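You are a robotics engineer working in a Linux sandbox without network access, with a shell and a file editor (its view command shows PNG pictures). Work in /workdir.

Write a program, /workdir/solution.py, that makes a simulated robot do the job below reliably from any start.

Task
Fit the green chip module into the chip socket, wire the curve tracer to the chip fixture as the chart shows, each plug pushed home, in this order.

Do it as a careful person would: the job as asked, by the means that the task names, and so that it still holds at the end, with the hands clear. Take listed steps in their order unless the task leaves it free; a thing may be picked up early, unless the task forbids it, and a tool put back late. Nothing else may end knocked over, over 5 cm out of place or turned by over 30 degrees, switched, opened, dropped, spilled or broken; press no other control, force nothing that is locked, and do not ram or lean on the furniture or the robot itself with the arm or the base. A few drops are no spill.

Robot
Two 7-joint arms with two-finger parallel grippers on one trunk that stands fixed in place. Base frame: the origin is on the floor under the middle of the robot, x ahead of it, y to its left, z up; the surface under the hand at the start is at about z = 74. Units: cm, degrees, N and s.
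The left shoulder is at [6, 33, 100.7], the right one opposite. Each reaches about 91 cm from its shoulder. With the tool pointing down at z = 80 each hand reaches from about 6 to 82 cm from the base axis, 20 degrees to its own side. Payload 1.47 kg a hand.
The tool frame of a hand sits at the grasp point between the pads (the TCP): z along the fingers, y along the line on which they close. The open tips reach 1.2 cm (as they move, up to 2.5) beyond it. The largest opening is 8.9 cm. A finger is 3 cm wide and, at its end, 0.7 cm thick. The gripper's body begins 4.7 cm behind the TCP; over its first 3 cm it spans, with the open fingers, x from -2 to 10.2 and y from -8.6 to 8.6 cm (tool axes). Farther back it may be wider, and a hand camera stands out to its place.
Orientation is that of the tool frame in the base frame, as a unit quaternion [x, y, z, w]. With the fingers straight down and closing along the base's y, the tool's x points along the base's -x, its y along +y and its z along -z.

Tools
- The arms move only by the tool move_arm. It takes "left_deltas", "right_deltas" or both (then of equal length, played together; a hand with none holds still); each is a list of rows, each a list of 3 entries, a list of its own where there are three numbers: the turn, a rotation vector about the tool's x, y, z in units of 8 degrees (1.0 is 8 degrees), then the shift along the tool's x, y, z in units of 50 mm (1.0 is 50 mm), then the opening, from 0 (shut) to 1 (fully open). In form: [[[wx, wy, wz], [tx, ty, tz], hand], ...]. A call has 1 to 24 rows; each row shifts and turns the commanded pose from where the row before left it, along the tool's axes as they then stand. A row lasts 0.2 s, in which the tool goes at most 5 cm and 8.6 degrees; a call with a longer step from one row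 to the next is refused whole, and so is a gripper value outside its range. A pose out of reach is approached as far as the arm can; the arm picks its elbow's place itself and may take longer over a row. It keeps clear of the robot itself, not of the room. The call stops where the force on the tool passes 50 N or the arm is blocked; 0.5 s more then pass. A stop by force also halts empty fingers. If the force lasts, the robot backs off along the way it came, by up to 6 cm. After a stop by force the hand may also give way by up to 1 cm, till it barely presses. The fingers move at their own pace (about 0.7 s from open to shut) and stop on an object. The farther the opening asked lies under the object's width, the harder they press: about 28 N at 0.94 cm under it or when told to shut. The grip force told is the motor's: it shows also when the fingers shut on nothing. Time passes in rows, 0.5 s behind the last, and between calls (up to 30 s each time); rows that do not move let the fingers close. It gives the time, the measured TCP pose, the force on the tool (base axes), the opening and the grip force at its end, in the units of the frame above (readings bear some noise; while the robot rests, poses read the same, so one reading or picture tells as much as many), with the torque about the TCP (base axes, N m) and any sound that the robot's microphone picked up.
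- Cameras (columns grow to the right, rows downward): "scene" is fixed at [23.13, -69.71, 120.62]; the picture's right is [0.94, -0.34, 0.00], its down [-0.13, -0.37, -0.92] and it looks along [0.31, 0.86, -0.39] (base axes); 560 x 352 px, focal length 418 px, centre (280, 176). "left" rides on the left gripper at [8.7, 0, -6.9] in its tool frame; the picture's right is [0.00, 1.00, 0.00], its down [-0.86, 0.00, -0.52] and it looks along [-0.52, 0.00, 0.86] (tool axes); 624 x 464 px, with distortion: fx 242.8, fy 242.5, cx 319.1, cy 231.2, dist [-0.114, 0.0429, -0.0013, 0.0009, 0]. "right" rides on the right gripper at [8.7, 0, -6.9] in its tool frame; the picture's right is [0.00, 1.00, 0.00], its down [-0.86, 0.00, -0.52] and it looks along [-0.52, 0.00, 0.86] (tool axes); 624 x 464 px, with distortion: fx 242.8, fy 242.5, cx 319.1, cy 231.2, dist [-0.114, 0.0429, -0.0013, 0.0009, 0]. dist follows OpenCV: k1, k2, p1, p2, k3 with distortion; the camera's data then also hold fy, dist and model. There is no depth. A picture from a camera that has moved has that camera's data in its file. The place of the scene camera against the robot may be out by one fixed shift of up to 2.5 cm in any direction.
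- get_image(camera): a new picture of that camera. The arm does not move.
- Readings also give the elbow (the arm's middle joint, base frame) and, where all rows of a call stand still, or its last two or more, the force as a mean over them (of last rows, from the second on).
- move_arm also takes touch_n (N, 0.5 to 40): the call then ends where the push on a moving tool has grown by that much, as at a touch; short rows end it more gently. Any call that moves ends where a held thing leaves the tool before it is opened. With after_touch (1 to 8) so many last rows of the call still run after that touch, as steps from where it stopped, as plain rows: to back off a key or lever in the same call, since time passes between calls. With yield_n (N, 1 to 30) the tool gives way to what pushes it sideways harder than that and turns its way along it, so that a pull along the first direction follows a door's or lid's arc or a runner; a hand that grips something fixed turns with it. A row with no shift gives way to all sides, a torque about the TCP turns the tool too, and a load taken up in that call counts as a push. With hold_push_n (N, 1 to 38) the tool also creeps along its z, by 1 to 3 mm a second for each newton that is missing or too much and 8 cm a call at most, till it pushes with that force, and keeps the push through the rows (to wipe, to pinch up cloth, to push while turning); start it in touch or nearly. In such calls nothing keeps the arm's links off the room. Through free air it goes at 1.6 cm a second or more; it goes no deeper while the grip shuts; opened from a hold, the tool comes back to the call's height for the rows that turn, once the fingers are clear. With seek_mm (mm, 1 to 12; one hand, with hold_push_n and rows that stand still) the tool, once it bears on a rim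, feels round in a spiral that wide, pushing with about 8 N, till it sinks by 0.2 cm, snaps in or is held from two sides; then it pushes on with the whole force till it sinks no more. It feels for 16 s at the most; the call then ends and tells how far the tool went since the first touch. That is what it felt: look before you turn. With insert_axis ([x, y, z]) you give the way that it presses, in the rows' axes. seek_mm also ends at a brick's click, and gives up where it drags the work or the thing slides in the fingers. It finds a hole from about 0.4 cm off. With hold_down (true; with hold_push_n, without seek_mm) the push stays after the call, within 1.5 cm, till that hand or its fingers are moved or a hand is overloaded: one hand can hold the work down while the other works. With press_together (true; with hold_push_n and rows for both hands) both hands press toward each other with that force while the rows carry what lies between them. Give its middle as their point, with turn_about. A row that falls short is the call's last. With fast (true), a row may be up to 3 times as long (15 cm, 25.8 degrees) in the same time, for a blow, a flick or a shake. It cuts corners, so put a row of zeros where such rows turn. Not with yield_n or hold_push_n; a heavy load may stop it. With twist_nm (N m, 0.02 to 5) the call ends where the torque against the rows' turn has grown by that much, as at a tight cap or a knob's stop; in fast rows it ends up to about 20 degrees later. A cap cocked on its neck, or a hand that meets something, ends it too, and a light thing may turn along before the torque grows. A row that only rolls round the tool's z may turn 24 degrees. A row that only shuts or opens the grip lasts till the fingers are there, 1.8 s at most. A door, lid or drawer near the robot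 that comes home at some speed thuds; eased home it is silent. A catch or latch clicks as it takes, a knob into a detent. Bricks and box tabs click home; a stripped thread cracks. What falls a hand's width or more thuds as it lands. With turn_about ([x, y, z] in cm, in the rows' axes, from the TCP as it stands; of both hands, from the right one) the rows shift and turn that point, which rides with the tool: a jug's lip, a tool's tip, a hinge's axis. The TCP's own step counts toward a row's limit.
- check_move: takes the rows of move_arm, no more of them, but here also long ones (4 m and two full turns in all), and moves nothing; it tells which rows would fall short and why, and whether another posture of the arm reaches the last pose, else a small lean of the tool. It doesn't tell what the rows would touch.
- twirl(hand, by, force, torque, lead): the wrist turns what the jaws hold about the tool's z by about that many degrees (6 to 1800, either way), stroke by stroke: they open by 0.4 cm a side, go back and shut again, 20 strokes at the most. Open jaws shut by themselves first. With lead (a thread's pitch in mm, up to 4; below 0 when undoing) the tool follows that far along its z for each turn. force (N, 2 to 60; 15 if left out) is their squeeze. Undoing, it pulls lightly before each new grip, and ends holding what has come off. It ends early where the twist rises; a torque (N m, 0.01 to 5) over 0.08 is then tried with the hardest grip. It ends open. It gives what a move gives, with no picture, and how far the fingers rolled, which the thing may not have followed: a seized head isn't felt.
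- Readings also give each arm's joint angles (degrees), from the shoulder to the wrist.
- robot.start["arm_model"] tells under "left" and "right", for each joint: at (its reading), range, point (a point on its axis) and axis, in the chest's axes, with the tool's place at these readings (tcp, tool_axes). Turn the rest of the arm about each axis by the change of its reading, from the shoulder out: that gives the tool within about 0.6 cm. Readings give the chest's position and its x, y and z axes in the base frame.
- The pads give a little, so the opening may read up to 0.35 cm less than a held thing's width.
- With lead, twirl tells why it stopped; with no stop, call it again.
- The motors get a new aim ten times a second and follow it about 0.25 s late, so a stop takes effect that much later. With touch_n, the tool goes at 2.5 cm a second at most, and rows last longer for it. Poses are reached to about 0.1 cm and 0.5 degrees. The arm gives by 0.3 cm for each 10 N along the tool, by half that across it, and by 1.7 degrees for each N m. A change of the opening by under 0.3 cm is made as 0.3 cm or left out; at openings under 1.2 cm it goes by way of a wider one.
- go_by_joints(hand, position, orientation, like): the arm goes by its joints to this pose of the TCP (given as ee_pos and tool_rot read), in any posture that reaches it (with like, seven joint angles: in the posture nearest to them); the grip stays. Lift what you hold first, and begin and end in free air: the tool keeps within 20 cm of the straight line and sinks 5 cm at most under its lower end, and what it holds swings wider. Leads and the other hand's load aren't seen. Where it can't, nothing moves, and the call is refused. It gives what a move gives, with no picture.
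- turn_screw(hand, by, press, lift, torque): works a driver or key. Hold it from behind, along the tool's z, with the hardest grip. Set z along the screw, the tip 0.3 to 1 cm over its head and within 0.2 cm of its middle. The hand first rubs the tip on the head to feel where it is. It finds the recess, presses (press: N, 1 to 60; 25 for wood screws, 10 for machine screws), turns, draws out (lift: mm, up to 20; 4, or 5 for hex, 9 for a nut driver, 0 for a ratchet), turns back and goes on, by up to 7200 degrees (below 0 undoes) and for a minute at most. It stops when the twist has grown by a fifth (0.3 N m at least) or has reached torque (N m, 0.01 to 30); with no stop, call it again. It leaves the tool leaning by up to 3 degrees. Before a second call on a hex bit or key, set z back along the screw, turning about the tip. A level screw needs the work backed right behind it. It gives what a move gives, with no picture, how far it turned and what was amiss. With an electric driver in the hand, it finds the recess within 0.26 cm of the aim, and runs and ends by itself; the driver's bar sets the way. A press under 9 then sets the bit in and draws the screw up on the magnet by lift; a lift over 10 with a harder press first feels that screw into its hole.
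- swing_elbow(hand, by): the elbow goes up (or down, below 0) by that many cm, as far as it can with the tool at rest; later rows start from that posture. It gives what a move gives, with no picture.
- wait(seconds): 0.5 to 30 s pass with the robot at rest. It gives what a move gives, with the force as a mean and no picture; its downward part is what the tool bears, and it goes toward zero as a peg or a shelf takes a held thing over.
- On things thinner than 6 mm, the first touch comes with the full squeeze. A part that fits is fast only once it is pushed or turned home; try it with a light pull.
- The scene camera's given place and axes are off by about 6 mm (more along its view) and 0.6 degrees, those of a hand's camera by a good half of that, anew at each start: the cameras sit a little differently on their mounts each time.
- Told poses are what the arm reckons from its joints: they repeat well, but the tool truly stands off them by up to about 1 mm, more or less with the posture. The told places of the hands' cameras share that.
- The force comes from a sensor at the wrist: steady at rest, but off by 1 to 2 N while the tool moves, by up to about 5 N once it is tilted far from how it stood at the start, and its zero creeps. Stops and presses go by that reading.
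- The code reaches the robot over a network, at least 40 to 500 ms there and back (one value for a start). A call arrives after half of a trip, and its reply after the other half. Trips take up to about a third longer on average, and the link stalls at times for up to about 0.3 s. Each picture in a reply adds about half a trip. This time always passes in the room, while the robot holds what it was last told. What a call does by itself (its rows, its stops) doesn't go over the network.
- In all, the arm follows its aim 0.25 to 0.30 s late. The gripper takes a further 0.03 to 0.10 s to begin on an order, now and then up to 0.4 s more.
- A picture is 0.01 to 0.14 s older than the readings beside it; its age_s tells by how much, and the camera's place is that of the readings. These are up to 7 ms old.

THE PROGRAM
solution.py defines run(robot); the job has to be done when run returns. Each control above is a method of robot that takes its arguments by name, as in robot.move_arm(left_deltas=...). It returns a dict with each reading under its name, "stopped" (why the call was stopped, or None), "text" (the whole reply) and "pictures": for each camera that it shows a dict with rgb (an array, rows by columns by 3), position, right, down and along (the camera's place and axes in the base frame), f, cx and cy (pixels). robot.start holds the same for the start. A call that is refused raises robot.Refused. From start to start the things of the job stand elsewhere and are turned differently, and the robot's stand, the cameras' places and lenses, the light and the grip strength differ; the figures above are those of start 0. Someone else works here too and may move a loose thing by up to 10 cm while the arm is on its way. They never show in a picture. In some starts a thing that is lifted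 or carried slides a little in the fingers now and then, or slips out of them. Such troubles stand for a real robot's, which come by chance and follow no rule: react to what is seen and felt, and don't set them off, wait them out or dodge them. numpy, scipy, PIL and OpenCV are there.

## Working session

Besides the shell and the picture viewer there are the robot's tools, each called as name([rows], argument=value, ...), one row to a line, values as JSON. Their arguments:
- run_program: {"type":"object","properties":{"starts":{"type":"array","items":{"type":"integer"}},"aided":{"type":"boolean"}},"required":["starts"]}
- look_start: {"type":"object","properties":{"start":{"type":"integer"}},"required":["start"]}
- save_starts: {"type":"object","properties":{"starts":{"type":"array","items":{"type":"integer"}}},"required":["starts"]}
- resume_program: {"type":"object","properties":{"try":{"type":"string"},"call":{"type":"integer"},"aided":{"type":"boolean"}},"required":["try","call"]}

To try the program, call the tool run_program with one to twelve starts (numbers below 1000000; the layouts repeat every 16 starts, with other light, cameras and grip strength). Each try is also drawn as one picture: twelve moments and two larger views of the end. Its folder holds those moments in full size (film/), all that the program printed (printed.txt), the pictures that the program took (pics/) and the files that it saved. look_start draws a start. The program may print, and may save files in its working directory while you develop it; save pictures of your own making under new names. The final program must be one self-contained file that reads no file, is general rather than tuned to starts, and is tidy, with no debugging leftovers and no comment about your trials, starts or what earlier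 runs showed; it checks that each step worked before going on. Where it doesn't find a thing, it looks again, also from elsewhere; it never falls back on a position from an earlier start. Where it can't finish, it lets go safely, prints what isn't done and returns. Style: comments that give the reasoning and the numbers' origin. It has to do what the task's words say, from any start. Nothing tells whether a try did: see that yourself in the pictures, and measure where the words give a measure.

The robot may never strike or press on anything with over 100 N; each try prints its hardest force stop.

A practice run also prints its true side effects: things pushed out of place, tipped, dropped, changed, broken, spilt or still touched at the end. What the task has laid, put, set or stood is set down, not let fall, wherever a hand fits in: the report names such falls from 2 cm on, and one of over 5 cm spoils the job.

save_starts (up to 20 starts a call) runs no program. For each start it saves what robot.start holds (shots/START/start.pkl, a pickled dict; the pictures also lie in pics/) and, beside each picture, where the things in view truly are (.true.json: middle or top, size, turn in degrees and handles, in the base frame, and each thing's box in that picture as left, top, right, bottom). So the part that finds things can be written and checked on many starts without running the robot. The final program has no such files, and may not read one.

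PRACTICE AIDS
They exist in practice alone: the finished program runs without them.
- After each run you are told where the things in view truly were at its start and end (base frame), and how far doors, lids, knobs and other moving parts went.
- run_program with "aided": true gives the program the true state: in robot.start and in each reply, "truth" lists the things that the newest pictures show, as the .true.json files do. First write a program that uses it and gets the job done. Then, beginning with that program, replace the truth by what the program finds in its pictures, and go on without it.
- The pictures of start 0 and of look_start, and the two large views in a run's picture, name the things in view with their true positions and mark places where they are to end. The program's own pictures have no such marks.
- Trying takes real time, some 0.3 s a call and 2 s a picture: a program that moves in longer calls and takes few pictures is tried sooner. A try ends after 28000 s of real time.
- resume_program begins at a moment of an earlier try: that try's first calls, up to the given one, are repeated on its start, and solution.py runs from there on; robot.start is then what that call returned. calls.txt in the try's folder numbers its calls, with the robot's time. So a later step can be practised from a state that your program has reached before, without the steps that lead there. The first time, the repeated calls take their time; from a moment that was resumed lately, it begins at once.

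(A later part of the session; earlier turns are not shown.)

```bash
cd /workdir && sed -n 268,590p src/50_job.py
```

```text
                    if not hand.shift(position - hand.position, speed=0.4, touch=3):
                        hand.shift(0.1 * UP)
                    hand.shift(out * (6.4 - gap(edge + UP)), speed=0.5, touch=12)
                    hand.shift(1.5 * UP - 0.5 * out)
                    return True
        return False

    def shove(self, point, by):
        """Eases a box back from a point before its face, since a round plug only rolls under a
        finger that drags it. Once only and by 2.5 cm at most, so the box keeps its place."""
        box = min(self.boxes, key=lambda box: box.distance(point))
        if box in self.shoved or box.local(point)[0] > 0:
            return False
        self.shoved.append(box)
        hand, ahead = self.hand_at(box), heading(box.yaw)
        # A fingertip's corner meets the middle of the face, above the plugs and too low to tip it.
        contact = box.point(0, 0, 6) - tool(box.yaw, 15) @ [-1.5, 0, finger_reach(0)]
        hand.opening = 0
        self.travel(hand, contact - ahead + 3 * UP, box.yaw, 15)
        if hand.shift(contact - ahead - hand.position, touch=TUG):
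            hand.tare()
            hand.shift(1.5 * ahead, speed=0.4, touch=3)
            for _ in range(10):
                if (hand.position - contact) @ ahead > min(by, 2.5) or -hand.load @ ahead > 30:
                    break
                hand.feel_along(0.5 * ahead)
                note("shove", hand.position - contact, hand.load)
            box.pose[:2] += max((hand.position - contact) @ ahead, 0) * ahead[:2]
            hand.shift(-2 * ahead)
        self.find_again(box)
        return True

    @contextmanager
    def helping(self, hand, opening, poses):
        """Meanwhile the hand has come across and down to a touch, at the first of these poses that
        it can reach with some to spare. Gives whether it got there."""
        lookout, arrived = self.lookout_place(hand), False
        self.travel(hand, lookout, 0, alone=False)
        hand.unwind(lookout, 0, like=ELBOW_FORWARD)
        hand.opening = opening
        for place, yaw, pitch in poses:
            way = (lookout, yaw, pitch), (place + 6 * UP,), (place + 1.2 * UP,)
            if hand.reaches(*way, (place + [1.5, 0, -1.5],)):
                arrived = hand.move(*way)
                break
        if arrived:
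            hand.tare()
            hand.shift(place - 0.5 * UP - hand.position, speed=0.3, touch=4)
        try:
            yield arrived
        finally:
            hand.move((hand.position + 6 * UP,), (lookout,), (lookout, 0))
            hand.opening = min(hand.opening, PLUG_OPENING)
            hand.unwind(lookout, 0)

    # ------------------------------------------------------------ the chip module
    def chip_grasps(self, top, pose, lean):
        """Ways to take the module. If the hand has to lean at the socket, it leans so here too."""
        floor, clutter = top.patch.middle[2] - CHIP[2] / 2, 1 - top.bare
        outline = block(-2.2, 2.2, -1.6, 1.6, 9)[[0, 1, 3, 2]] @ turn("z", pose[2]).T[:2] + at_height(pose, 0)
        cv2.fillConvexPoly(clutter, np.round(top.patch.cell(outline)).astype(np.int32), 0)
        for twist in range(0, 360, 15):
            square = floor < TABLE + 1 and twist % (180 if lean else 90) == 0
            angles = (pose[2] + twist, lean * square, 0)
            width = np.abs(heading(twist)[:2]) @ CHIP[1::-1]
            # The tips stay 0.8 above the module's foot, to clear the socket's rim (and any cord).
            tips = at_height(pose, floor + 0.8 + 1.2 * np.sin(np.radians(angles[1])))
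            touched = top.means(clutter, both_sides(-1.5, 1.5, width / 2 + 0.3, width / 2 + 1.4),
                                [*pose[:2], angles[0]])[0]
            cost = (2 * (not square) + (twist % 90 != 0) + 0.5 * (twist % 180 != 0) + 4 * touched
                    + abs(wrap(-angles[0], -10) - 80) / 150)
            yield Grasp(cost, tips - finger_reach(width) * tool(*angles)[:, 2], angles, width + 1.2,
                        (width - 0.3, width + 0.15) if square else (1.3, 4.5), square)

    def socket_view(self):
        place = self.fixture.point(SOCKET_BACK, 0, 21)
        self.travel(self.right, place, self.fixture.yaw, self.right.lean(place))
        return self.right.look()

    def fit_chip(self):
        hand, fixture = self.right, self.fixture
        self.chip_fitted, pressed = False, False
        for _ in range(8):
            view = self.socket_view()
            if pressed and chip_in_socket(view, fixture):
                self.chip_fitted = True
                return
            top, pose = chip_on_fixture(view, fixture)
            if pose is not None:
                self.take_chip_down(hand, top, pose)
                continue
            socket = find_socket(view, fixture)
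            if socket is None:
                self.find_again(fixture)
                socket = fixture.point(SOCKET_BACK, 0, 0)
            pressed = self.fetch_chip(hand, at_height(socket, TABLE + fixture.height))
        raise Stuck("the chip module would not go into its socket")

    def take_chip_down(self, hand, top, pose):
        """Puts a module that has come to lie on the fixture back on the table, to be taken afresh."""
        grasp = self.choose(self.chip_grasps(top, pose, 0))
        spot = self.free_spot(self.table_view(self.lookout(hand)), self.fixture.point(-10, -14, 0), hand)
        note("chip on fixture", pose, spot)
        if grasp is not None and self.take(hand, grasp):
            hand.shift(2 * UP)
            grasp.position -= self.fixture.height * UP
            self.set_down(hand, grasp, spot, -60)

    def fetch_chip(self, hand, socket):
        """One try at bringing the module from the table into the socket. True if it went down."""
        middle, lean = TABLE + CHIP[2] / 2, hand.lean(socket + 4.5 * UP)
        for view in self.search(hand):
            wide = self.table_view(view, middle)
            pose = find_chip(wide)
            if pose is not None:
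                break
        else:
            raise Stuck("the chip module was not found")
        grasp = self.choose(self.chip_grasps(wide, pose, lean))
        yaw = grasp.angles[0] if grasp else -90
        above = at_height(pose, TRAVEL)
        self.limber(hand, (above, yaw), (at_height(pose, 77),), (above,),
                    (at_height(socket, TRAVEL), self.fixture.yaw - wrap(yaw - pose[2]) % 180, lean))
        top = self.hover(hand, pose, yaw, middle, 2)
        pose = find_chip(top)
        note("chip", pose, "socket", self.fixture.local(socket), "lean", lean)
        if pose is None:
            return False
        grasp = self.choose(self.chip_grasps(top, pose, lean))
        if grasp is None:
            self.rake(hand, [(at_height(pose, middle), CHIP[1] / 2)])
        elif self.take(hand, grasp):
            if grasp.square:
                return self.seat_chip(hand, grasp, pose, socket)
            self.set_down(hand, grasp, self.free_spot(wide, pose, hand), -60)
        return False

    def seat_chip(self, hand, grasp, pose, socket):
        angles = (self.fixture.yaw - round(grasp.angles[0] - pose[2]) % 180, grasp.angles[1])
        # The fingers have centred the module between them, so only two of its offsets are left.
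        held = (at_height(pose, TABLE) - hand.position) @ hand.axes * [1, 0, 1]
        seat = socket - tool(*angles) @ held
        hand.move((at_height(hand.position, seat[2] + 2),), (seat + 2 * UP, *angles), speed=3)
        if not grasp.held_by(hand):
            return False
        hand.move((seat + 1.3 * UP, *angles))
        hand.shift(seat + 0.9 * UP - hand.position)
        hand.tare()
        hand.shift(seat - 0.2 * UP - hand.position, speed=0.25, touch=3)
        note("chip touch", hand.position - seat)
        if hand.position[2] > seat[2] + 0.2:
            hand.hold(4, hold_push_n=8, seek_mm=5, insert_axis=(-UP @ hand.axes).tolist())
            note("chip seek", hand.position - seat)
        if hand.position[2] > seat[2] + 0.35:
            hand.shift(2 * UP)
            self.set_down(hand, grasp, grasp.position, *grasp.angles)
            return False
        # Let go, then press it home with the shut fingertips on its top.
        hand.shift(hand.load / HARD)
        hand.grip(grasp.opening)
        hand.shift(2.5 * UP)
        hand.grip(0)
        hand.shift(-2.5 * UP, speed=0.3, touch=4)
        hand.press(25 * UP)
        top = (hand.position + gripper_points(0) @ hand.axes.T)[:, 2].min() - socket[2]
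        note("chip pressed", top, hand.load)
        hand.shift(3 * UP)
        return top < CHIP[2] + 0.4  # on the rim it would stand 0.6 higher

    # ------------------------------------------------------------ taking up a plug
    def clutter(self, top, colour, pose):
        """Maps of what is not this plug: cords and all, and things too thick to reach over."""
        local = (top.patch.points - at_height(pose, 0)) @ turn("z", pose[2])
        own = (np.abs(local[..., 1]) < 0.85) & (np.abs(local[..., 0]) < 3.4)
        other = np.max([m * ~own if name in (colour, "black") else m for name, m in top.maps.items()], 0)
        other = cv2.morphologyEx((other > 0.55).astype(np.float32), cv2.MORPH_OPEN, np.ones((2, 2)))
        return other, cv2.morphologyEx(other, cv2.MORPH_OPEN, disc(0.8 / top.patch.step))

    def plug_grasps(self, hand, top, colour, pose, camera_outward=False):
        """All ways to pinch the plug: square on the barrel, awkwardly on it, by one of its thin ends
        or by its cord. The costs rank them; 1 is about a failed try or a detour by the table."""
        anything, thick = self.clutter(top, colour, pose)
        barrel, middle, ahead = (1.0, 1.35), at_height(pose, AXIS), heading(pose[2])

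        def covered(values, points, at=pose):
            return top.means(values, points, at)[0]

        def awkward(yaw):  # headings near the last joint's end stop, or a long way round
            turned = wrap(hand.side * yaw, -50)
            return (10.0 * (not -12 < turned < 285) + 0.3 * (turned > 200)
                    + 3.0 * (camera_outward and 20 < turned < 160))

        for opening in (PLUG_OPENING, 1.8):
            edge, narrow = opening / 2 + 0.75, PLUG_OPENING - opening
            if covered(anything, block(-2.2, 1.4, -edge, edge)) < 0.01:
                yield Grasp(narrow + awkward(pose[2]), middle + GRIP_ABOVE * UP - GRIP_BACK * ahead,
                            (pose[2], 0, 0), opening, barrel, True, GRIP_BACK)
            for back in (GRIP_BACK, -0.3, 1.4, -1.2, 2.0, -2.0):
                pads = block(-back - 1.6, -back + 1.6, -edge, edge)
                cords = covered(anything, pads)
                across = covered(anything, block(-back - 1.6, -back + 1.6, -0.5, 0.5))
                mess = 2 * cords + 25 * across + 40 * covered(thick, pads)
                for roll, yaw in product((0, 6, -6, 12, -12), (pose[2], pose[2] + 180)):
                    # The lower tip stays just off the table, or off the cords that lie under it.
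                    room = BARREL / 2 - (0.35 if cords > 0.01 else 0.1)
                    depth = room - (opening / 2 + 0.7) * abs(np.sin(np.radians(roll)))
                    reach = (finger_reach(opening) - max(depth, 0.15)) * tool(yaw, 0, roll)[:, 2]
                    cost = (1.2 + mess + awkward(yaw) + 0.2 * abs(back - GRIP_BACK) + abs(roll) / 30
                            + 5 * max(0.15 - depth, 0) + 0.3 * (yaw != pose[2]) + narrow / 2)
                    square = (back, roll, yaw) == (GRIP_BACK, 0, pose[2]) and mess - 2 * cords < 0.1
                    yield Grasp(cost - 0.4 * square, middle - back * ahead - reach, (yaw, 0, roll), opening,
                                barrel, square, back)
        # On a thin part the fingers open by 1.2 only, the least that the gripper goes to directly.
        low = TABLE + 0.05 + finger_reach(1.2)
        for back, aside, yaw in product((3.2, -3.2), (0, 0.3, -0.3), (pose[2], pose[2] + 180)):
            pads = block(-back - 1.6, -back + 1.6, aside - 1.35, aside + 1.35)
            beside = covered(thick, pads + [back, 0])  # a neighbour's bare pin doesn't show; its barrel does
            cost = (2.2 + 6 * covered(anything, pads) + 40 * covered(thick, pads) + 4 * beside
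                    + awkward(yaw) + abs(aside) / 2)
            position = at_height(middle - back * ahead + aside * heading(pose[2] + 90), low)
            yield Grasp(cost, position, (yaw, 0, 0), 1.2, (0.1, 1.0), False, back)
        for count, spot in enumerate(follow_cord(top, colour, pose)[2:14], 5):
            mess = 25 * covered(self.clutter(top, colour, spot)[0], block(-1.7, 1.7, -1.5, 1.5), spot)
            for yaw in (spot[2], spot[2] + 180):
                yield Grasp(2.8 + count / 20 + mess + awkward(yaw), at_height(spot, low), (yaw, 0, 0), 1.5,
                            (0.05, 0.6), False, count)

    def loose_plugs(self, top, colour, hand):
        """The plugs of a colour that are this hand's to fit, the outermost first."""
        plugs = [pose for pose in find_plugs(top, colour)
                 if all(np.hypot(*(pose - old)[:2]) > 0.7 for old in self.phantoms)]
        if all(colour not in box.plugged.values() for box in self.boxes):
            # Both ends are loose. They lie a cord apart, on either side of the gap between the boxes.
            plugs = [pose for pose in plugs if hand.side * (self.tracer.local(at_height(pose, 0))[1] + 17) > 0]
        return sorted(plugs, key=lambda pose: -hand.side * pose[1])

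    def seek_plug(self, hand, colour):
        """A wide top view and the pose in it of the hand's plug of this colour."""
        for view in self.search(hand):
            wide = self.table_view(view)
            for pose in self.loose_plugs(wide, colour, hand):
                return wide, pose
        raise Stuck(f"no loose {colour} plug was found")

    def pick_plug(self, hand, colour, pose, then=(), camera_outward=False):
        """Takes the plug and returns the grasp. Where that can't be done it works the plug out of
        its corner, or tries to, and returns None. `then` are poses to be reached next."""
        self.picks += 1
        hand.opening = PLUG_OPENING
        yaw = pose[2] if -12 < wrap(hand.side * pose[2], -50) < 285 else pose[2] + 180
        above = at_height(pose, TRAVEL)
        self.limber(hand, (above, yaw), (at_height(pose, AXIS + GRIP_ABOVE),), (above,), *then)
        top = self.hover(hand, pose, yaw, AXIS)
        near = [p for p in find_plugs(top, colour) if np.hypot(*(p - pose)[:2]) < 2.5]
        note(colour, "wide", pose, "near", near)
        if not near:
            self.phantoms.append(pose)
            return None
        pose, point = near[0], at_height(near[0], AXIS)
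        grasp = self.choose(self.plug_grasps(hand, top, colour, pose, camera_outward))
        note("grasp", None if grasp is None else vars(grasp))
        if grasp is None or (grasp.cost > 3.6 and min(box.distance(point) for box in self.boxes) < 5.5):
            parts = [(point - back * heading(pose[2]), BARREL / 2) for back in (0, 1, -1)]
            parts += [(at_height(spot, AXIS), 0.2) for spot in follow_cord(top, colour, pose)[1:8]]
            if self.rake(hand, parts) or grasp is None:
                return None
        grasp.twist = grasp.angles[0] - pose[2]
        if not self.take(hand, grasp):
            return None
        if grasp.along < 4:
            return grasp
        # Drawn on by its cord, the plug slides to the free place where the cord was taken.
        self.failed.append(grasp)
        behind = at_height(grasp.position - point, 0)
        behind *= (grasp.along + 1) / np.linalg.norm(behind)
        hand.shift(1.5 * UP, touch=TUG)
        while self.clearance(hand.position + behind, grasp.angles, grasp.opening) < 1 and behind @ behind < 900:
            behind -= heading(self.fixture.yaw)
        hand.shift(behind, touch=TUG)
        hand.shift(-1.2 * UP, touch=3)
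        hand.grip(grasp.opening)
        return None

    def lay_plug(self, hand, grasp, wide, colour, near, beyond=-np.inf):
        """Lays the held plug on a free place from where it can be taken squarely."""
        anchors = [box.jack(i) for box in self.boxes for i, c in box.plugged.items() if c == colour]
        spot = self.free_spot(wide, near, hand, beyond, *anchors[:1])
        note("lay", colour, self.box_at(hand).local(at_height(spot, 74)), "beyond", beyond)
        self.set_down(hand, grasp, at_height(spot, 0) - grasp.along * heading(spot[2]), spot[2] + grasp.twist)

    # ------------------------------------------------------------ a lead under the fixture
    def free_leads(self):
        """A lead with a plug behind the line of the fixture's face runs under that box."""
        wide = self.table_view(self.lookout(self.right, (3, -17)))
        for colour in COLOURS:
            plugs = self.loose_plugs(wide, colour, self.right)
            if any(self.fixture.local(at_height(pose, 0))[0] > 0 for pose in plugs):
                self.free_lead(colour)

    def free_lead(self, colour):
        """Draws the lead's right end outward and forward until its cord has left the box. The feet
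        are lower than a cord is thick and may have hooked it, so the box's front is lifted for that."""
        hand, box, free = self.right, self.fixture, False
        for _ in range(4):
            if free or self.lifts == LIFTS:
                return
            wide, pose = self.seek_plug(hand, colour)
            grasp = self.pick_plug(hand, colour, pose, camera_outward=True)  # clear of the other hand
            if grasp is None:
                continue
            # Low at first: pulled up against the box's edge, the cord would jam in the slit.
            x, y, z = box.local(hand.position)
            way = [(x - 1, y - 4, z + 0.5), (min(x - 4, -4), min(y - 6, -22), z + 1.6), (-20, -26, z + 4)]
            hand.shift(0.3 * UP)
            with self.front_lifted():
                free = hand.move(*[(box.point(*point),) for point in way], touch=2.5 * TUG)
                note("drawn", free, hand.load, box.local(hand.position), true_socket(self))
            if grasp.held_by(hand):
                self.lay_plug(hand, grasp, wide, colour, box.point(-14, -22, 0))
            self.find_again(box)

    @contextmanager
    def front_lifted(self):
```

```bash
cd /workdir && cat src/40_hand.py src/45_insertion.py
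```

```text
# ---------------------------------------------------------------- a hand
FULL_OPENING = 8.89
# Two postures for a heading of 0. With the elbow out the last joint has room on the arm's own
# side; with the elbow forward the first joint has room to reach across.
ELBOW_OUT = [86.0, -51.0, -59.0, 138.5, -43.0, 78.0, -129.0]
ELBOW_FORWARD = [30.0, 15.0, 0.0, 105.0, 0.0, 65.0, -150.0]
SOFT, HARD = 20.0, 35.0  # N for each cm of push asked: the arm's stiffness lies between these
TUG = 6.0  # N: more than a lead drags with, less than moves a box


class Stuck(Exception):
    """A step could not be done."""


class Link:
    """The way to the robot. It keeps the latest readings and counts the snaps that were heard."""

    def __init__(self, robot):
        self.robot, self.readings, self.snaps = robot, dict(robot.start), 0

    def ask(self, control, **arguments):
        reply = getattr(self.robot, control)(**arguments)
        self.snaps += "snap" in reply["text"].partition("heard:")[2]
        return reply

    def do(self, control, **arguments):
        self.readings.update(self.ask(control, **arguments))


def finger_reach(opening):
    """How far the tips stand beyond the TCP; they swing back as they open."""
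    return float(np.interp(opening, [2.6, 4.0, 6.0, FULL_OPENING], [2.48, 2.39, 2.08, 1.2]))


def gripper_points(opening):
    """Points on the gripper's outline in the tool frame, measured on side views of it."""
    tip, pad = finger_reach(opening), opening / 2
    knuckle = np.array([5.2 + 0.42 * opening, -3.65 - 0.3 * opening])
    points = [(x, pad + y, z) for x in (-1.5, 0, 1.5)
              for y, z in ((0, tip), (0.7, tip), (1.35, tip - 1), (1.35, -1))]
    points += [(x, y, z) for x in (-0.8, 0.8) for y, z in np.linspace([pad + 1.35, -1.2], knuckle, 6)]
    points += [(x, y, -4.7) for x in (-2.3, 2.6) for y in (0, 2.6, 5.2)]  # the body
    points += [(-3.1, 5.2, -9), (3.3, 5.2, -9), (-5.7, 1.8, -7.8)]
    points += [(7.0, 2.2, -7.7), (9.6, 2.2, -6.0), (10.8, 2.2, -8.0)]  # the camera
    points = np.array(points)
    return np.r_[points, points * [1, -1, 1]]


class Hand:
    """One arm with its gripper and camera. A pose is (position, yaw, pitch, roll), see tool()."""

    def __init__(self, link, name):
        self.link, self.readings, self.name = link, link.readings, name
        self.side = 1 if name == "left" else -1
        self.shoulder = np.array([6.0, 33.0 * self.side, 100.7])
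        self.opening = min(self.width, FULL_OPENING)
        self.zero = np.zeros(3)  # what the force sensor reads while nothing touches
        self.mount = np.zeros(6)
        self.fingers = None  # where the shut fingers are in the picture

    @property
    def position(self):
        return np.array(self.readings[self.name + "_ee_pos"], float)

    @property
    def axes(self):
        return Rotation.from_quat(self.readings[self.name + "_tool_rot"]).as_matrix()

    @property
    def load(self):
        return self.readings[self.name + "_contact_force"] - self.zero

    def tare(self):
        self.zero = self.zero + self.load

    @property
    def width(self):
        return self.readings[self.name + "_gripper_width"]

    @property
    def joints(self):
        return self.readings[self.name + "_joint angles"]

    @property
    def angles(self):
        """Yaw, pitch and roll. The last joint reads about -150 at a yaw of 0, and counts turns."""
        yaw, roll, pitch = Rotation.from_matrix(self.axes @ DOWN).as_euler("ZXY", degrees=True)
        return np.array([self.side * wrap(self.side * yaw, self.joints[6] + 150 - 180), -pitch, roll])

    def lean(self, position):
        """How many degrees the hand has to lean toward its shoulder to get to a place with room to
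        spare. Upright it reaches 73 cm at z = 80, less higher up, and a degree adds 0.4 cm."""
        stretch = np.hypot(*(position - self.shoulder)[:2]) + 0.25 * (position[2] - 80)
        return float(np.clip(3 * (stretch - 70), 0, 20))

    def path(self, poses, speed=4.5, swing=7.0):
        """(position, angles) from here through the poses, at most `speed` cm and `swing` degrees
        apart. A pose without angles keeps those before it. Turns keep off the last joint's stop."""
        path = [np.r_[self.position, self.angles]]
        for position, *angles in poses:
            if angles:
                angles = [self.side * wrap(self.side * angles[0], -50), *angles[1:], 0, 0][:3]
            goal = np.r_[position, angles or path[-1][3:]]
            change = goal - path[-1]
            count = np.ceil(max(np.linalg.norm(change[:3]) / speed, np.linalg.norm(change[3:]) / swing, 1))
            path += list(np.linspace(path[-1], goal, int(count) + 1)[1:])
        return [(pose[:3], pose[3:]) for pose in path]

    def rows(self, poses, *steps):
        path = [(position, tool(*angles)) for position, angles in self.path(poses, *steps)]
        return [[(Rotation.from_matrix(axes.T @ next_axes).as_rotvec(degrees=True) / 8).tolist(),
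                 (axes.T @ (there - here) / 5).tolist(), self.opening / FULL_OPENING]
                for (here, axes), (there, next_axes) in zip(path, path[1:])]

    def reaches(self, *poses):
        rows = self.rows(poses, 40, 40)[:24]
        return "fall short" not in self.link.ask("check_move", **{self.name + "_deltas": rows})["text"]

    def play(self, rows, **options):
        """Runs rows, 24 to a call. False if the robot stopped them."""
        for first in range(0, len(rows), 24):
            self.link.do("move_arm", **{self.name + "_deltas": rows[first:first + 24]}, **options)
            if self.readings["stopped"]:
                return False
        return True

    def move(self, *poses, speed=4.5, touch=None):
        """Goes through the poses, stopping at a push of `touch` newtons. True if it arrived."""
        options = {} if touch is None else {"touch_n": touch}
        return (self.play(self.rows(poses, speed), **options)
                and "out of reach" not in self.readings["text"])

    def shift(self, by, speed=4.5, touch=None):
        """Moves by this much without turning. It adds to whatever the arm is pushing with."""
        return self.move((self.position + by,), speed=speed, touch=touch)

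    def press(self, load):
        """From a touch, pushes on until the tool bears about this load."""
        for _ in range(10):
            lacking = load - self.load
            size = np.linalg.norm(lacking)
            if size < 4 or not self.shift(-lacking * min(1 / HARD, 0.6 / size), speed=0.3):
                break

    def feel_along(self, step):
        """A step that also gives way to the sideways load. The arm yields askew to a push, by half
        as much across it as along it, which would soon wedge a pin in its hole."""
        sideways = self.load - step * (self.load @ step) / (step @ step)
        return self.shift(step + np.clip(sideways / SOFT, -0.3, 0.3), speed=0.2)

    def hold(self, rows=1, **options):
        return self.play([[[0, 0, 0], [0, 0, 0], self.opening / FULL_OPENING]] * rows, **options)

    def grip(self, opening):
        self.opening = opening
        self.hold()

    def unwind(self, position, *angles, like=ELBOW_OUT):
        """Goes to a pose in free air by the joints, into a chosen posture. True if it could."""
        try:
            self.link.do("go_by_joints", hand=self.name, position=[float(v) for v in position], like=like,
                         orientation=Rotation.from_matrix(tool(*angles)).as_quat().tolist())
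        except self.link.robot.Refused:
            return False
        return True

    def look(self):
        view = View(self.link.ask("get_image", camera=self.name)["pictures"][self.name], self.mount)
        if self.fingers is not None:
            self.mask(view)
        return view

    def mask(self, view):
        # At the fingers a centimetre is 22 pixels; below row 385 come the knuckles and the body.
        wider = np.ones((7, 7 + 2 * round(12 * self.width)), np.uint8)
        view.clear = 1 - cv2.dilate(self.fingers, wider).astype(np.float32)
        view.clear[385:] = 0


# ---------------------------------------------------------------- pushing a plug home
GRIP_BACK = 0.6  # the TCP behind the barrel's middle: the pads then stop 0.6 short of the panel
GRIP_ABOVE = 2.05  # and above its axis: the fingertips then reach 0.4 past it
PIN_TIP = 3.0  # the pin's tip ahead of the barrel's middle
PIN = 1.5
PLUG_OPENING = 2.2  # the open fingers still fit between plugs in neighbouring jacks
MOST_LEAN = 20.0  # rolled any farther round a plug, the gripper's body meets the box's top


class Insertion:
    """A held plug on its way into a jack. Depths are those of the pin's tip past the panel.

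    Only the snap tells that it is home: a box may slide away under less than the plug needs.
    The hand is upright, or leans outward round the plug's axis to gain reach.
    """

    def __init__(self, hand, box, index, below=GRIP_ABOVE):
        self.hand, self.jack, self.yaw, self.ahead = hand, box.jack(index), box.yaw, heading(box.yaw)
        self.tip = np.array([-GRIP_BACK - PIN_TIP, 0, below])
        self.lean = hand.lean(self.jack + below * UP)
        self.snaps = hand.link.snaps

    def pose(self, tip, lean):
        angles = (self.yaw, 0, -self.hand.side * lean)
        return (tip - tool(*angles) @ self.tip, *angles)

    def pose_at(self, depth):
        return self.pose(self.jack + depth * self.ahead, self.lean)

    def course(self):
        """The poses that the arm has to be able to follow: in, and the twists to either side."""
        home = self.jack + PIN * self.ahead
        return (self.pose_at(-2.4), self.pose_at(PIN + 1),
                self.pose(home, self.lean - 10), self.pose(home, MOST_LEAN))

    def shift_to(self, depth):
        return self.jack + depth * self.ahead - self.hand.position - self.hand.axes @ self.tip

    @property
    def depth(self):
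        return -self.shift_to(0) @ self.ahead

    @property
    def push(self):
        return -self.hand.load @ self.ahead

    @property
    def home(self):
        return self.hand.link.snaps > self.snaps

    def enter(self):
        """Brings the pin into the mouth of the jack, by feel if need be. True if it is in."""
        ready, *angles = self.pose_at(-2.4)
        if not (self.hand.move((ready + 5 * UP, *angles), speed=2) and self.hand.move((ready,), touch=TUG)):
            return False
        # Short steps, all forward, take up the joints' play and leave the aim within a millimetre.
        for stand_off in (-1.4, -0.6):
            self.hand.shift(self.shift_to(stand_off))
        self.hand.tare()
        note("aim error", self.shift_to(self.depth))
        self.hand.shift(self.shift_to(0.55), speed=0.2, touch=4)
        note("touch at %.2f" % self.depth, self.shift_to(self.depth), self.hand.load)
        self.feel(0.3, lambda: self.depth > 0.7 or self.push > 5)
        touched = self.depth
        if touched < 0.35 and not self.home:
            self.hand.hold(4, hold_push_n=8, seek_mm=5, insert_axis=[-1, 0, 0])
            note("seek to %.2f" % self.depth, self.shift_to(self.depth))
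        return self.home or self.depth > min(0.35, touched + 0.2)

    def feel(self, step, enough):
        """Goes in, or out, by steps until the plug snaps home or it is `enough()`."""
        for _ in range(16):
            if self.home or enough() or not self.hand.feel_along(step * self.ahead):
                return

    def twist(self, push, lean):
        """Rolls the plug round its own axis toward this lean, as far as the arm can, and brings the
        load toward this push. False if the robot stopped it."""
        hand = self.hand
        tip = hand.position + hand.axes @ self.tip
        start = np.r_[tip, -hand.side * hand.angles[2]]
        end = np.r_[tip + np.clip((hand.load + push * self.ahead) / 25, -0.3, 0.3), lean]
        hand.move(*[self.pose(step[:3], step[3]) for step in np.linspace(start, end, 5)[1:]])
        return not hand.readings["stopped"]

    def work_in(self, pushes, deepest, least_lean):
        """Twists to and fro under a growing push. That turns the friction, up to 35 N in a
        straight push, sideways, and the pin creeps home under some 10 N."""
        leans = (min(least_lean + 20, MOST_LEAN), least_lean)
        for push, lean in zip(pushes, cycle(leans)):
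            if self.home or self.depth > deepest or not self.twist(push, lean):
                return

    def holds(self):
        """Whether the jack keeps the plug. One that follows a light pull is drawn back."""
        self.feel(-0.4, lambda: self.depth < -0.3 or self.push < -5)
        if self.home or self.depth >= -0.3:
            return True
        self.hand.shift(min(-2.4 - self.depth, 0) * self.ahead)
        return False

    def ease(self):
        """Takes the load off, rather by too little than too much: a plug may pull out at 5 N."""
        self.hand.shift(self.hand.load / HARD)

    def let_go(self):
        self.hand.grip(PLUG_OPENING)
```

```bash
cd /workdir && cat src/10_geometry.py src/30_things.py
```

```text
"""Fits the chip module into its socket, then wires the curve tracer to the fixture by the chart.

Everything is found with the hand cameras. There is no depth, but the table's height and the
sizes of the equipment are known, so a picture is laid flat on the plane in which a thing must
lie. The left hand works at the tracer, the right one at the fixture:

1. Each hand finds its box by the rings round the jacks, and calibrates its camera on them.
2. The right hand reads the chart, sets the module into the socket and presses it down.
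3. Each plug is pinched from above, felt into its jack and twisted home until it snaps.
4. Each step is looked over afterwards, and done again if it did not hold.

Lengths are in centimetres, angles in degrees and forces in newtons, in the robot's base frame.
"""
from contextlib import contextmanager
from itertools import cycle, product

import cv2
import numpy as np
from scipy.optimize import least_squares, linear_sum_assignment
from scipy.spatial.transform import Rotation

# ---------------------------------------------------------------- geometry
UP = np.array([0.0, 0.0, 1.0])
DOWN = np.diag([-1.0, 1.0, -1.0])  # tool axes: fingers down, closing along y
TABLE = 74.0


def turn(axis, degrees):
    return Rotation.from_euler(axis, degrees, degrees=True).as_matrix()


def tool(yaw, pitch=0.0, roll=0.0):
    """Tool axes for a heading. The heading is where the tool's -x points, as does a held pin.

    Pitch swings the fingers toward the heading, roll swings them to its left.
    """
    return turn("z", yaw) @ turn("x", roll) @ turn("y", -pitch) @ DOWN


def heading(yaw):
    return turn("z", yaw)[:, 0]


def bearing(vector):
    return float(np.degrees(np.arctan2(vector[1], vector[0])))


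def wrap(degrees, low=-180.0):
    return (degrees - low) % 360.0 + low


def at_height(point, z):
    return np.array([point[0], point[1], z], float)


def disc(diameter):
    size = int(round(diameter)) | 1
    return cv2.getStructuringElement(cv2.MORPH_ELLIPSE, (size, size))


def peak(score):
    """Column and row of a map's maximum, refined by a parabola, and its value."""
    row, col = np.unravel_index(np.argmax(score), score.shape)

    def refine(line, i):
        if not 0 < i < len(line) - 1:
            return float(i)
        a, b, c = line[i - 1:i + 2]
        return i + 0.5 * (a - c) / min(a - 2 * b + c, -1e-9)

    return refine(score[row], col), refine(score[:, col], row), float(score[row, col])


class View:
    """A hand camera's picture with its pose. `mount` (shift, turn) corrects the told pose."""

    def __init__(self, picture, mount):
        self.rgb, self.mount = picture["rgb"], mount
        self.told_origin = np.array(picture["position"], float)
        self.told_axes = np.array([picture[k] for k in ("right", "down", "along")], float).T
        self.focal = np.array([picture["f"], picture.get("fy", picture["f"])])
        self.centre = np.array([picture["cx"], picture["cy"]])
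        self.dist = np.array(picture.get("dist", [0.0] * 5), float)
        self.clear = np.ones(self.rgb.shape[:2], np.float32)  # 0 where the gripper is in the way
        # The table is white and fills most of a picture, so it gives the white balance.
        pixels = self.rgb[:260:3, ::3].reshape(-1, 3).astype(np.float32)
        pale = pixels[pixels.min(1) >= np.percentile(pixels.min(1), 70)]
        self.image = self.rgb.astype(np.float32) / np.median(pale, axis=0)

    @property
    def origin(self):
        return self.told_origin + self.told_axes @ self.mount[:3]

    @property
    def axes(self):
        return self.told_axes @ Rotation.from_rotvec(self.mount[3:]).as_matrix()

    def project(self, points):
        local = (np.asarray(points) - self.origin) @ self.axes
        depth = np.maximum(local[..., 2], 1e-3)
        x, y = np.clip(local[..., 0] / depth, -3, 3), np.clip(local[..., 1] / depth, -3, 3)
        k1, k2, p1, p2, k3 = self.dist
        r2 = x * x + y * y
        radial = 1 + r2 * (k1 + r2 * (k2 + r2 * k3))
        bent = [x * radial + 2 * p1 * x * y + p2 * (r2 + 2 * x * x),
                y * radial + 2 * p2 * x * y + p1 * (r2 + 2 * y * y)]
        return np.stack(bent, -1) * self.focal + self.centre

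    def sample(self, points, image=None):
        """Colours (or values of `image`) at a 2D array of points; 0 outside the picture."""
        pixels = self.project(points).astype(np.float32)
        return cv2.remap(self.image if image is None else image, pixels, None, cv2.INTER_LINEAR)

    def sees(self, points):
        return self.sample(points, self.clear) > 0.99


class Patch:
    """A grid of points on a plane, for looking at that plane head-on in centimetres."""

    def __init__(self, middle, across, down, width, height, step):
        self.across, self.down, self.step = np.asarray(across, float), np.asarray(down, float), step
        self.half = np.array([round(width / 2 / step), round(height / 2 / step)])
        self.middle = np.asarray(middle, float)
        self.u, self.v = np.meshgrid(*[np.arange(-n, n + 1) * step for n in self.half])
        self.points = self.middle + self.u[..., None] * self.across + self.v[..., None] * self.down

    def point(self, col, row):
        u, v = (np.array([col, row]) - self.half) * self.step
        return self.middle + u * self.across + v * self.down

    def cell(self, points):
        offset = np.asarray(points) - self.middle
        return np.stack([offset @ self.across, offset @ self.down], -1) / self.step + self.half


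def level_patch(middle, width, height, step, yaw=0.0):
    return Patch(middle, heading(yaw), heading(yaw + 90), width, height, step)


# ---------------------------------------------------------------- things on the table
BARREL = 1.2  # a plug: 1.5 pin, 3.0 barrel of this diameter, 1.0 strain relief
AXIS = TABLE + BARREL / 2
CHIP = np.array([3.4, 2.6, 1.6])  # the module's green body
SOCKET = np.array([4.25, 3.45, 0.6])  # the socket's rim, outside
SOCKET_BACK = 3.8  # its middle, behind the fixture's face


def local_white(image, step, size):
    """The white level round each cell, with everything narrower than `size` closed over."""
    level = cv2.GaussianBlur(image.max(-1), (0, 0), 0.1 / step)
    cells = round(size / step) | 1
    return np.maximum(cv2.morphologyEx(level, cv2.MORPH_CLOSE, np.ones((cells, cells))), 0.3)


def block(x0, x1, y0, y1, step=0.1):
    x, y = np.meshgrid(np.linspace(x0, x1, max(2, round((x1 - x0) / step) + 1)),
                       np.linspace(y0, y1, max(2, round((y1 - y0) / step) + 1)))
    return np.c_[x.ravel(), y.ravel()]


def both_sides(x0, x1, y0, y1):
    return np.r_[block(x0, x1, y0, y1), block(x0, x1, -y1, -y0)]


def border(half, near, far):
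    """Points in a band from `near` to `far` outside a rectangle (negative: inside)."""
    (a, b), keep = half, 0.3
    return np.r_[both_sides(keep - a, a - keep, b + near, b + far),
                 both_sides(keep - b, b - keep, a + near, a + far)[:, ::-1]]


def spread(pose, shifts, turns):
    """Poses (x, y, yaw) on a grid round one."""
    return np.stack(np.meshgrid(shifts, shifts, turns), -1).reshape(-1, 3) + pose


class TopView:
    """A picture laid flat on a level plane, sorted into colours, with hidden parts left out."""

    def __init__(self, view, boxes, middle, size, step=0.1):
        self.view, self.patch = view, level_patch(middle, *size, step)
        self.image = view.sample(self.patch.points)
        self.seen = view.sees(self.patch.points)
        for box in boxes:
            x, y, z = np.meshgrid([-0.2, box.depth + 30], np.array([-1, 1]) * (box.length / 2 + 0.2),
                                  [0, box.height + 0.1])
            self.hide(box.point(x, y, z).reshape(-1, 3))
            for index in box.plugged:
                x, y, z = np.meshgrid([0, -4.2], box.offsets[index] + np.array([-0.9, 0.9]),
                                      JACK_HEIGHT + np.array([-0.8, 0.8]))
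                self.hide(box.point(x, y, z).reshape(-1, 3))
        shade = local_white(self.image, step, 2.6)
        self.maps = {name: m * self.seen for name, m in colour_maps(self.image, shade).items()}
        busy = np.max(list(self.maps.values()), 0)
        self.bare = (self.seen & (busy < 0.45) & (self.image.min(-1) > 0.3)).astype(np.float32)

    def hide(self, corners):
        eye = self.view.origin
        scale = (eye[2] - self.patch.middle[2]) / np.maximum(eye[2] - corners[:, 2], 0.5)
        cells = self.patch.cell(eye + (corners - eye) * scale[:, None])
        covered = np.zeros(self.seen.shape, np.uint8)
        cv2.fillConvexPoly(covered, cv2.convexHull(np.round(cells).astype(np.int32)), 1)
        self.seen &= covered == 0

    def means(self, values, points, poses):
        """For each pose (x, y, yaw), the mean of a map over points given in that pose's frame."""
        poses = np.atleast_2d(poses)
        spin = np.exp(1j * np.radians(poses[:, 2:]))
        spots = (points @ [1, 1j]) * spin + (poses[:, :2] - self.patch.middle[:2]) @ [[1], [1j]]
        cells = np.stack([spots.real, spots.imag], -1) / self.patch.step + self.patch.half
        return cv2.remap(values, cells.astype(np.float32), None, cv2.INTER_LINEAR).mean(1)

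    def fit(self, terms, poses):
        """The pose near the given ones where a shape, [(map, points, weight)], fits best."""
        for shift, angle in ((0.12, 4.0), (0.05, 1.5), (0.02, 0.5), (0, 0)):
            scores = sum(w * self.means(values, points, poses) for values, points, w in terms)
            best = poses[np.argmax(scores)]
            poses = spread(best, np.arange(-2, 3) * shift, np.arange(-2, 3) * angle)
        return best, scores.max()

    def blobs(self, values, diameter, level):
        """Middles of the places where a disc of this diameter is filled to this level."""
        kernel = disc(diameter / self.patch.step).astype(np.float32)
        filled = cv2.filter2D(values, -1, kernel / kernel.sum())
        inside = (filled > level).astype(np.uint8)
        _, _, stats, middles = cv2.connectedComponentsWithStats(inside)
        return [self.patch.point(*middle) for stat, middle in zip(stats[1:], middles[1:])
                if stat[cv2.CC_STAT_AREA] * self.patch.step ** 2 < 14]

    def slant(self, pose):
        """How far an upright centimetre is spread along and across a thing at this pose."""
        sight = (at_height(pose, self.patch.middle[2]) - self.view.origin) @ turn("z", pose[2])
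        return np.abs(sight[:2] / sight[2])


def find_plugs(top, colour):
    """Poses of the loose plugs of a colour, best first: the barrel's middle, the pin's heading."""
    own, found = top.maps[colour], []
    for middle in top.blobs(own, 0.9, 0.72):
        poses = spread([*middle[:2], 0], [-0.8, -0.4, 0, 0.4, 0.8], np.arange(0, 360, 12))
        half = np.array([1.5, 0.6])
        for _ in range(2):
            a, b = half
            pose, score = top.fit([(own, block(0.1 - a, a - 0.1, 0.05 - b, b - 0.05, 0.15), 1.0),
                                   (own, both_sides(-1.3, 1.3, b + 0.05, b + 0.45), -0.7),
                                   (own, block(a + 0.1, a + 0.9, -0.5, 0.5), -0.5),  # the bare pin
                                   (own, both_sides(-a - 0.9, -a - 0.1, 0.45, 0.7), -0.3),
                                   (own, block(-a - 1.5, -a - 0.2, -0.1, 0.1), 0.4)], poses)
            along, across = top.slant(pose)
            half, poses = np.array([1.5 + 0.45 * along, 0.6 * np.hypot(1, across)]), pose[None]
        on_table = top.means(top.bare, border(half, 0.5, 2.0), pose)[0] > 0.3
        if score > 0.8 and on_table and all(np.hypot(*(pose - p)[:2]) > 1 for _, p in found):
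            found.append((score, pose))
    return [pose for _, pose in sorted(found, key=lambda item: -item[0])]


def stand_out(view, box, index, colour):
    """How far the barrel of the plug in a jack stands out from the panel; None without a plug."""
    patch = level_patch(box.jack(index) - 3 * heading(box.yaw), 7, 3, 0.05, box.yaw)
    own = colour_maps(view.sample(patch.points), 0.8)[colour]
    x, y = patch.u[0] - 3, np.abs(patch.v[:, 0])
    if own[y < 0.3][:, (x > -2.6) & (x < -1.4)].mean() < 0.6:
        return None
    # The barrel ends where the colour no longer reaches the sides of the strain relief.
    flanks = own[(y > 0.35) & (y < 0.6)].mean(0)
    step = np.convolve(flanks, np.repeat([1, -1], 14), "same")
    return -x[np.argmax(step * (x > -5.2) * (x < -2.2))]


def follow_cord(top, colour, plug):
    """Poses a centimetre apart along the cord behind a plug, each heading back toward it."""
    pose = np.r_[plug[:2] - 2.0 * heading(plug[2])[:2], plug[2]]
    line, path = block(-2.2, -0.3, -0.1, 0.1), []
    for _ in range(50):
        poses = spread(pose, [0], np.arange(-50, 51, 5))
        # Looking 2 cm ahead, and a liking for straight on, carry the search across other cords.
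        cover = top.means(top.maps[colour], line, poses)
        best = np.argmax(cover - np.abs(poses[:, 2] - pose[2]) / 500)
        if cover[best] < 0.25:
            break
        pose = poses[best] - np.r_[heading(poses[best, 2])[:2], 0]
        path.append(pose)
    return path


def find_chip(top):
    """The module's pose (yaw along its long side) in a top view at half its height, or None."""
    maps = colour_maps(top.image, local_white(top.image, top.patch.step, 6.0))
    green, black = np.clip(1.6 * maps["green"], 0, 1) * top.seen, maps["black"] * top.seen
    body = cv2.morphologyEx(np.clip(green + black, 0, 1), cv2.MORPH_CLOSE, disc(0.6 / top.patch.step))
    best = (1.1, None)
    for middle in top.blobs(body, 2.2, 0.8):
        # Its upper face appears displaced away from the camera: a black chip between green ends.
        sight = middle - top.view.origin
        lid = np.r_[sight[:2] * 0.6 * CHIP[2] / -sight[2], 0]
        for yaw in range(0, 180, 30):
            pose, shifts = np.array([*middle[:2], yaw]), np.arange(-2, 3) * 0.3
            for _ in range(2):
                half = (CHIP[:2] + CHIP[2] * top.slant(pose)) / 2
                inside, outside = border(half, -0.3, 0), border(half, 0, 0.3)
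                pose, fit = top.fit([(body, inside, 0.6), (green, inside, 0.4), (green, outside, -0.7),
                                     (body, outside, -0.3)], spread(pose, shifts, [-10, 0, 10]))
                shifts = [0]
            ends = min(top.means(green, block(1.2 * end, 1.5 * end, -0.9, 0.9), pose + lid)[0]
                       for end in (-1, 1))
            chip = top.means(black, block(-0.8, 0.8, -0.6, 0.6), pose + lid)[0]
            score = fit + min(ends, 0.4) + min(chip, 0.4)
            if score > best[0]:
                best = (score, pose)
    return best[1]


def chip_in_socket(view, fixture):
    """Whether the module's green upper face lies squarely over the socket, at the seated height."""
    middle = fixture.point(SOCKET_BACK, 0, fixture.height + CHIP[2])
    top = TopView(view, [], middle, (12, 12), 0.05)
    green, start = top.maps["green"], [*middle[:2], fixture.yaw]
    pose, score = top.fit([(green, border(CHIP[:2] / 2, -0.3, 0), 1.0),
                           (green, border(CHIP[:2] / 2, 0.3, 0.6), -1.0)],
                          spread(start, np.arange(-3, 4) * 0.2, [0]))
    note("chip seated?", score, pose - start)
    return score > 0.5 and np.hypot(*(pose - start)[:2]) < 0.6


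def chip_on_fixture(view, fixture):
    """A top view of the fixture and the pose of the module if it lies there, else None."""
    top = TopView(view, [], fixture.point(fixture.depth / 2, 0, fixture.height + CHIP[2] / 2), (16, 34), 0.08)
    top.seen &= fixture.distance(top.patch.points) < 1.6
    return top, find_chip(top)


def find_socket(view, fixture):
    """The socket's pose from above: a rectangle in the navy top that has no blue in it."""
    middle = fixture.point(SOCKET_BACK, 0, fixture.height + SOCKET[2] / 2)
    top = TopView(view, [], middle, (12, 12), 0.04)
    tint = (top.image[..., 2] - top.image[..., 0]) / (top.image[..., 2] + 0.05)
    plain = np.clip((0.42 - tint) / 0.3, 0, 1) * np.clip((0.6 - top.image[..., 2]) / 0.2, 0, 1)
    start = np.array([*middle[:2], fixture.yaw])
    half = (SOCKET[:2] + SOCKET[2] * top.slant(start)) / 2
    pose, score = top.fit([(plain, border(half, -0.3, 0), 1.0), (plain, border(half, 0, 0.3), -1.0)],
                          spread(start, np.arange(-4, 5) * 0.2, [0]))
    return pose if score > 0.35 else None


# ---------------------------------------------------------------- the chart
def chart_row(values, patch):
    """The two dots (cells) of the chart's line in one colour, or None."""
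    small, large = (np.hypot(*np.mgrid[-14:15, -14:15]) * patch.step < r for r in (0.7, 1.6))
    halo = large & (np.hypot(*np.mgrid[-14:15, -14:15]) * patch.step > 1.2)
    roundness = cv2.filter2D(values, -1, (small / small.sum() - halo / halo.sum()).astype(np.float32))
    dots = np.argwhere((roundness > 0.45) & (roundness == cv2.dilate(roundness, disc(11))))[:, ::-1]
    thick, best = cv2.dilate(values, disc(5)), (0.75, None)
    for left in dots:
        for right in dots:
            run, rise = (right - left) * patch.step
            if 14 < run < 27 and abs(rise) < 0.25 * run:
                cols, rows = np.round(np.linspace(left, right, 40)).astype(int).T
                beside = values[np.clip(rows + [[-7], [7]], 0, len(values) - 1), cols]
                score = (np.percentile(thick[rows, cols], 15) - beside.mean(1).max()
                         + min(roundness[left[1], left[0]], roundness[right[1], right[0]]))
                if score > best[0]:
                    best = (score, np.array([left, right], float))
    return best[1]


def read_chart(view, face_view, fixture):
    """[(colour, fixture jack index)] in the chart's order from the top, or None.

    Each row is a line in the lead's colour, from the tracer's jack of that colour to a digit.
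    The fixture's jacks are numbered in the same type, so its face supplies the samples.
    """
    # The chart leans back by some 35 degrees, about 23 cm behind the fixture's face.
    patch = Patch(fixture.point(23, -5, 12), heading(-90), turn("y", 35) @ -UP, 80, 44, 0.12)
    image = view.sample(patch.points)
    shade = local_white(image, patch.step, 3.2)
    rows = {name: chart_row(values * view.sees(patch.points), patch)
            for name, values in colour_maps(image, shade).items()}
    if any(row is None for row in rows.values()):
        return None
    order = sorted(rows, key=lambda name: rows[name][1, 1])
    down = (rows[order[-1]][1] - rows[order[0]][1]) / (len(order) - 1)
    ink, likeness = 1 - image.mean(-1) / shade, []
    for name in order:
        left, right = rows[name]
        # On the sheet a digit is 0.245 of the line's length past its end and rows are 0.172 of
        # it apart. Cut out at this scale, it is as large as those on the fixture at 0.05 cm.
        axes = np.c_[(right - left) / 240, down / 0.172 / 240]
        corner = right + 0.245 * (right - left) - axes @ [28, 28]
        digit = cv2.warpAffine(ink, np.c_[axes, corner], (57, 57),
                               flags=cv2.INTER_CUBIC | cv2.WARP_INVERSE_MAP)
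        likeness.append([])
        for offset in fixture.offsets:
            sample = Patch(fixture.point(0, offset, fixture.ring_height + 2.1),
                           heading(fixture.yaw - 90), -UP, 1.7, 2.0, 0.05)
            sample = cv2.GaussianBlur(face_view.sample(sample.points).min(-1), (0, 0), 1.0)
            likeness[-1].append(cv2.matchTemplate(digit, sample, cv2.TM_CCOEFF_NORMED).max())
    likeness = np.array(likeness)
    _, jacks = linear_sum_assignment(-likeness)
    if (jacks != likeness.argmax(1)).any() or likeness.max(1).min() < 0.75:
        return None
    return list(zip(order, jacks.tolist()))
```

```bash
cd /workdir && cat dev/x_lift.py; cat mkres; cat lg; cat sm; ls dev; ls tries 2>/dev/null | tail -5; ls | head -40
```

```text
WATCH = True
def lift_trial(job, lean, opening, follow, push=11.0, top=1.3, rise=0.25):
    hand, box, ahead = job.left, job.fixture, heading(job.fixture.yaw)
    note("=== trial lean", lean, "opening", opening, "follow", follow, "push", push)
    corner = box.point(SOCKET_BACK - 1.3, 0, box.height)
    poses = [(corner - tool(box.yaw, lean) @ [1.5, 0, finger_reach(SOCKET[1])], box.yaw, lean)]
    with job.helping(hand, SOCKET[1] + 1.6, poses) as arrived:
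        if not arrived: return note("not arrived")
        hand.shift(0.05 * UP)
        hand.grip(opening)
        note("grip force", hand.readings["left_gripper_force"], true_socket(job))
        start, angles = hand.position, hand.angles
        tip = np.array([1.5, 0, finger_reach(SOCKET[1])])
        p0 = start + hand.axes @ tip
        for _ in range(14):
            p = hand.position + hand.axes @ tip
            lift, back = (p - p0) @ np.c_[UP, ahead]
            if lift > top or abs(hand.width - SOCKET[1]) > 0.3: break
            step = at_height(np.clip((hand.load + push * ahead) / SOFT, -0.4, 0.4), rise)
            a = hand.angles + [0, follow * (np.degrees(lift / 6.7) - (hand.angles[1] - angles[1])), 0]
            hand.move((p + step - tool(*a) @ tip, *a))
            note("lifting", hand.position + hand.axes @ tip - p0, hand.load, np.array(hand.readings["left_wrist_torque"]), hand.angles[1].round(1), hand.width, true_socket(job))
        if abs(hand.width - SOCKET[1]) < 0.3:
            hand.hold(24); hand.hold(24)
            note("after 10 s", hand.position + hand.axes @ tip - p0, hand.load, hand.width, true_socket(job))
        if abs(hand.width - SOCKET[1]) < 0.3:
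            hand.move((start, *angles), speed=0.2)
            hand.press(np.zeros(3))
        hand.grip(SOCKET[1] + 1.6)
        note("lowered", true_socket(job))
def experiment(robot):
    job = restore(robot)
    for args in TRIALS:
        lift_trial(job, *args)
        job.left.move((job.fixture.point(-8, 6, 16), 0, 20)); relocate_box(job.left.look(), job.fixture); note(job.fixture.pose)
TRIALS = [(30, 2.8, 1), (30, 0, 0), (15, 2.8, 1), (0, 2.8, 1)]
#!/usr/bin/env python3
# mkres run start pic experiment.py -> builds dev solution with restore(job)
import sys,pickle,base64,zlib,subprocess
run,s,n=map(int,sys.argv[1:4])
st=pickle.load(open(f'/workdir/runs/{run:03d}_start{s}/p{n:03d}.pkl','rb'))['state']
st=dict(boxes=[(list(map(float,p)),d) for p,d in st['boxes']],hands={k:(list(map(float,v[0])),bytes(v[4])) for k,v in st['hands'].items()})
blob=base64.b64encode(zlib.compress(pickle.dumps(st))).decode()
open('/workdir/v/x.py','w').write(f'''
def restore(robot, chip=True):
    import base64, zlib
    job = Job(robot)
    st = _pk.loads(zlib.decompress(base64.b64decode("{blob}")))
    for b, (pose, plugged) in zip(job.boxes, st["boxes"]): b.pose, b.plugged = np.array(pose), plugged
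    for h in job.hands:
        m, f = st["hands"][h.name]; h.mount[:] = m; h.fingers = np.unpackbits(np.frombuffer(f, np.uint8))[:464 * 624].reshape(464, 624)
    job.wiring = [("red", 1), ("yellow", 2), ("green", 7), ("blue", 5), ("black", 4)]; job.chip_fitted = chip
    return job
'''+open(sys.argv[4]).read())
subprocess.run(['./build.sh','dev','v/x.py'])
#!/bin/bash
# lg run start from to
sed -E "s/(left|right) joints allow a turn about the tool's z of: \[[^]]*\]( \| )?//; s/np.float64//g; s/\/connect\/wire//; s/array//g" runs/$1_start$2/log.txt | sed -n "${3:-1},${4:-9999}p" | cut -c1-${W:-230}
#!/bin/bash
# sm run start... : digest
r=$1; shift
for s in "$@"; do echo == $s; grep -h "# touch\|# home\|# seek\|sliding\|held down\|# next\|# carried\|# sighted\|# lay\|# rake\|# tipped\|# drawn\|push again\|find again\|PRINT\|chip pressed\|chip on\|$X_X" runs/${r}_start$s/log.txt >/dev/null
grep -h -E "# (touch|home|seek|sliding|held down|lifting|lowered|next|carried|sighted|lay|rake|tipped|drawn|push again|find again|chip pressed|chip on${X:+|$X})|PRINT" runs/${r}_start$s/log.txt | sed -E 's/np.float64//g; s/(# next [a-z]+).*/\1/; s/  +/ /g; s/\[ /[/g; s/ \]/]/g; s/([0-9]\.[0-9][0-9])[0-9]+/\1/g; s/ beyond.*//; s/(touch at [-0-9.]+).*/\1/; s/(home .*\]) \[.*/\1/' | tr '\n' ';' | sed 's/; # /;/g; s/;next/\nnext/g; s/;carried/\n   carried/g; s/;PRINT/\nPRINT/g' | cut -c1-${W:-330}; echo; done
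base0.py
data.py
e_trap.py
geo.py
hook.py
kin.py
kin_test.py
m1.py
m2.py
prof.py
strip_notes.py
t_box.py
t_chip.py
t_chip3.py
t_col.py
t_dbg.py
t_end.py
t_glob.py
t_grasp.py
t_insp.py
t_layout.py
t_meas.py
t_near.py
t_prof.py
t_push.py
t_things.py
x_drag.py
x_free.py
x_jam.py
x_lift.py
x_rest.py
x_tip.py
__pycache__
build.sh
dev
lg
mkres
mont.py
pics
pv
runs
shots
sm
solution.py
src
start0
v
```

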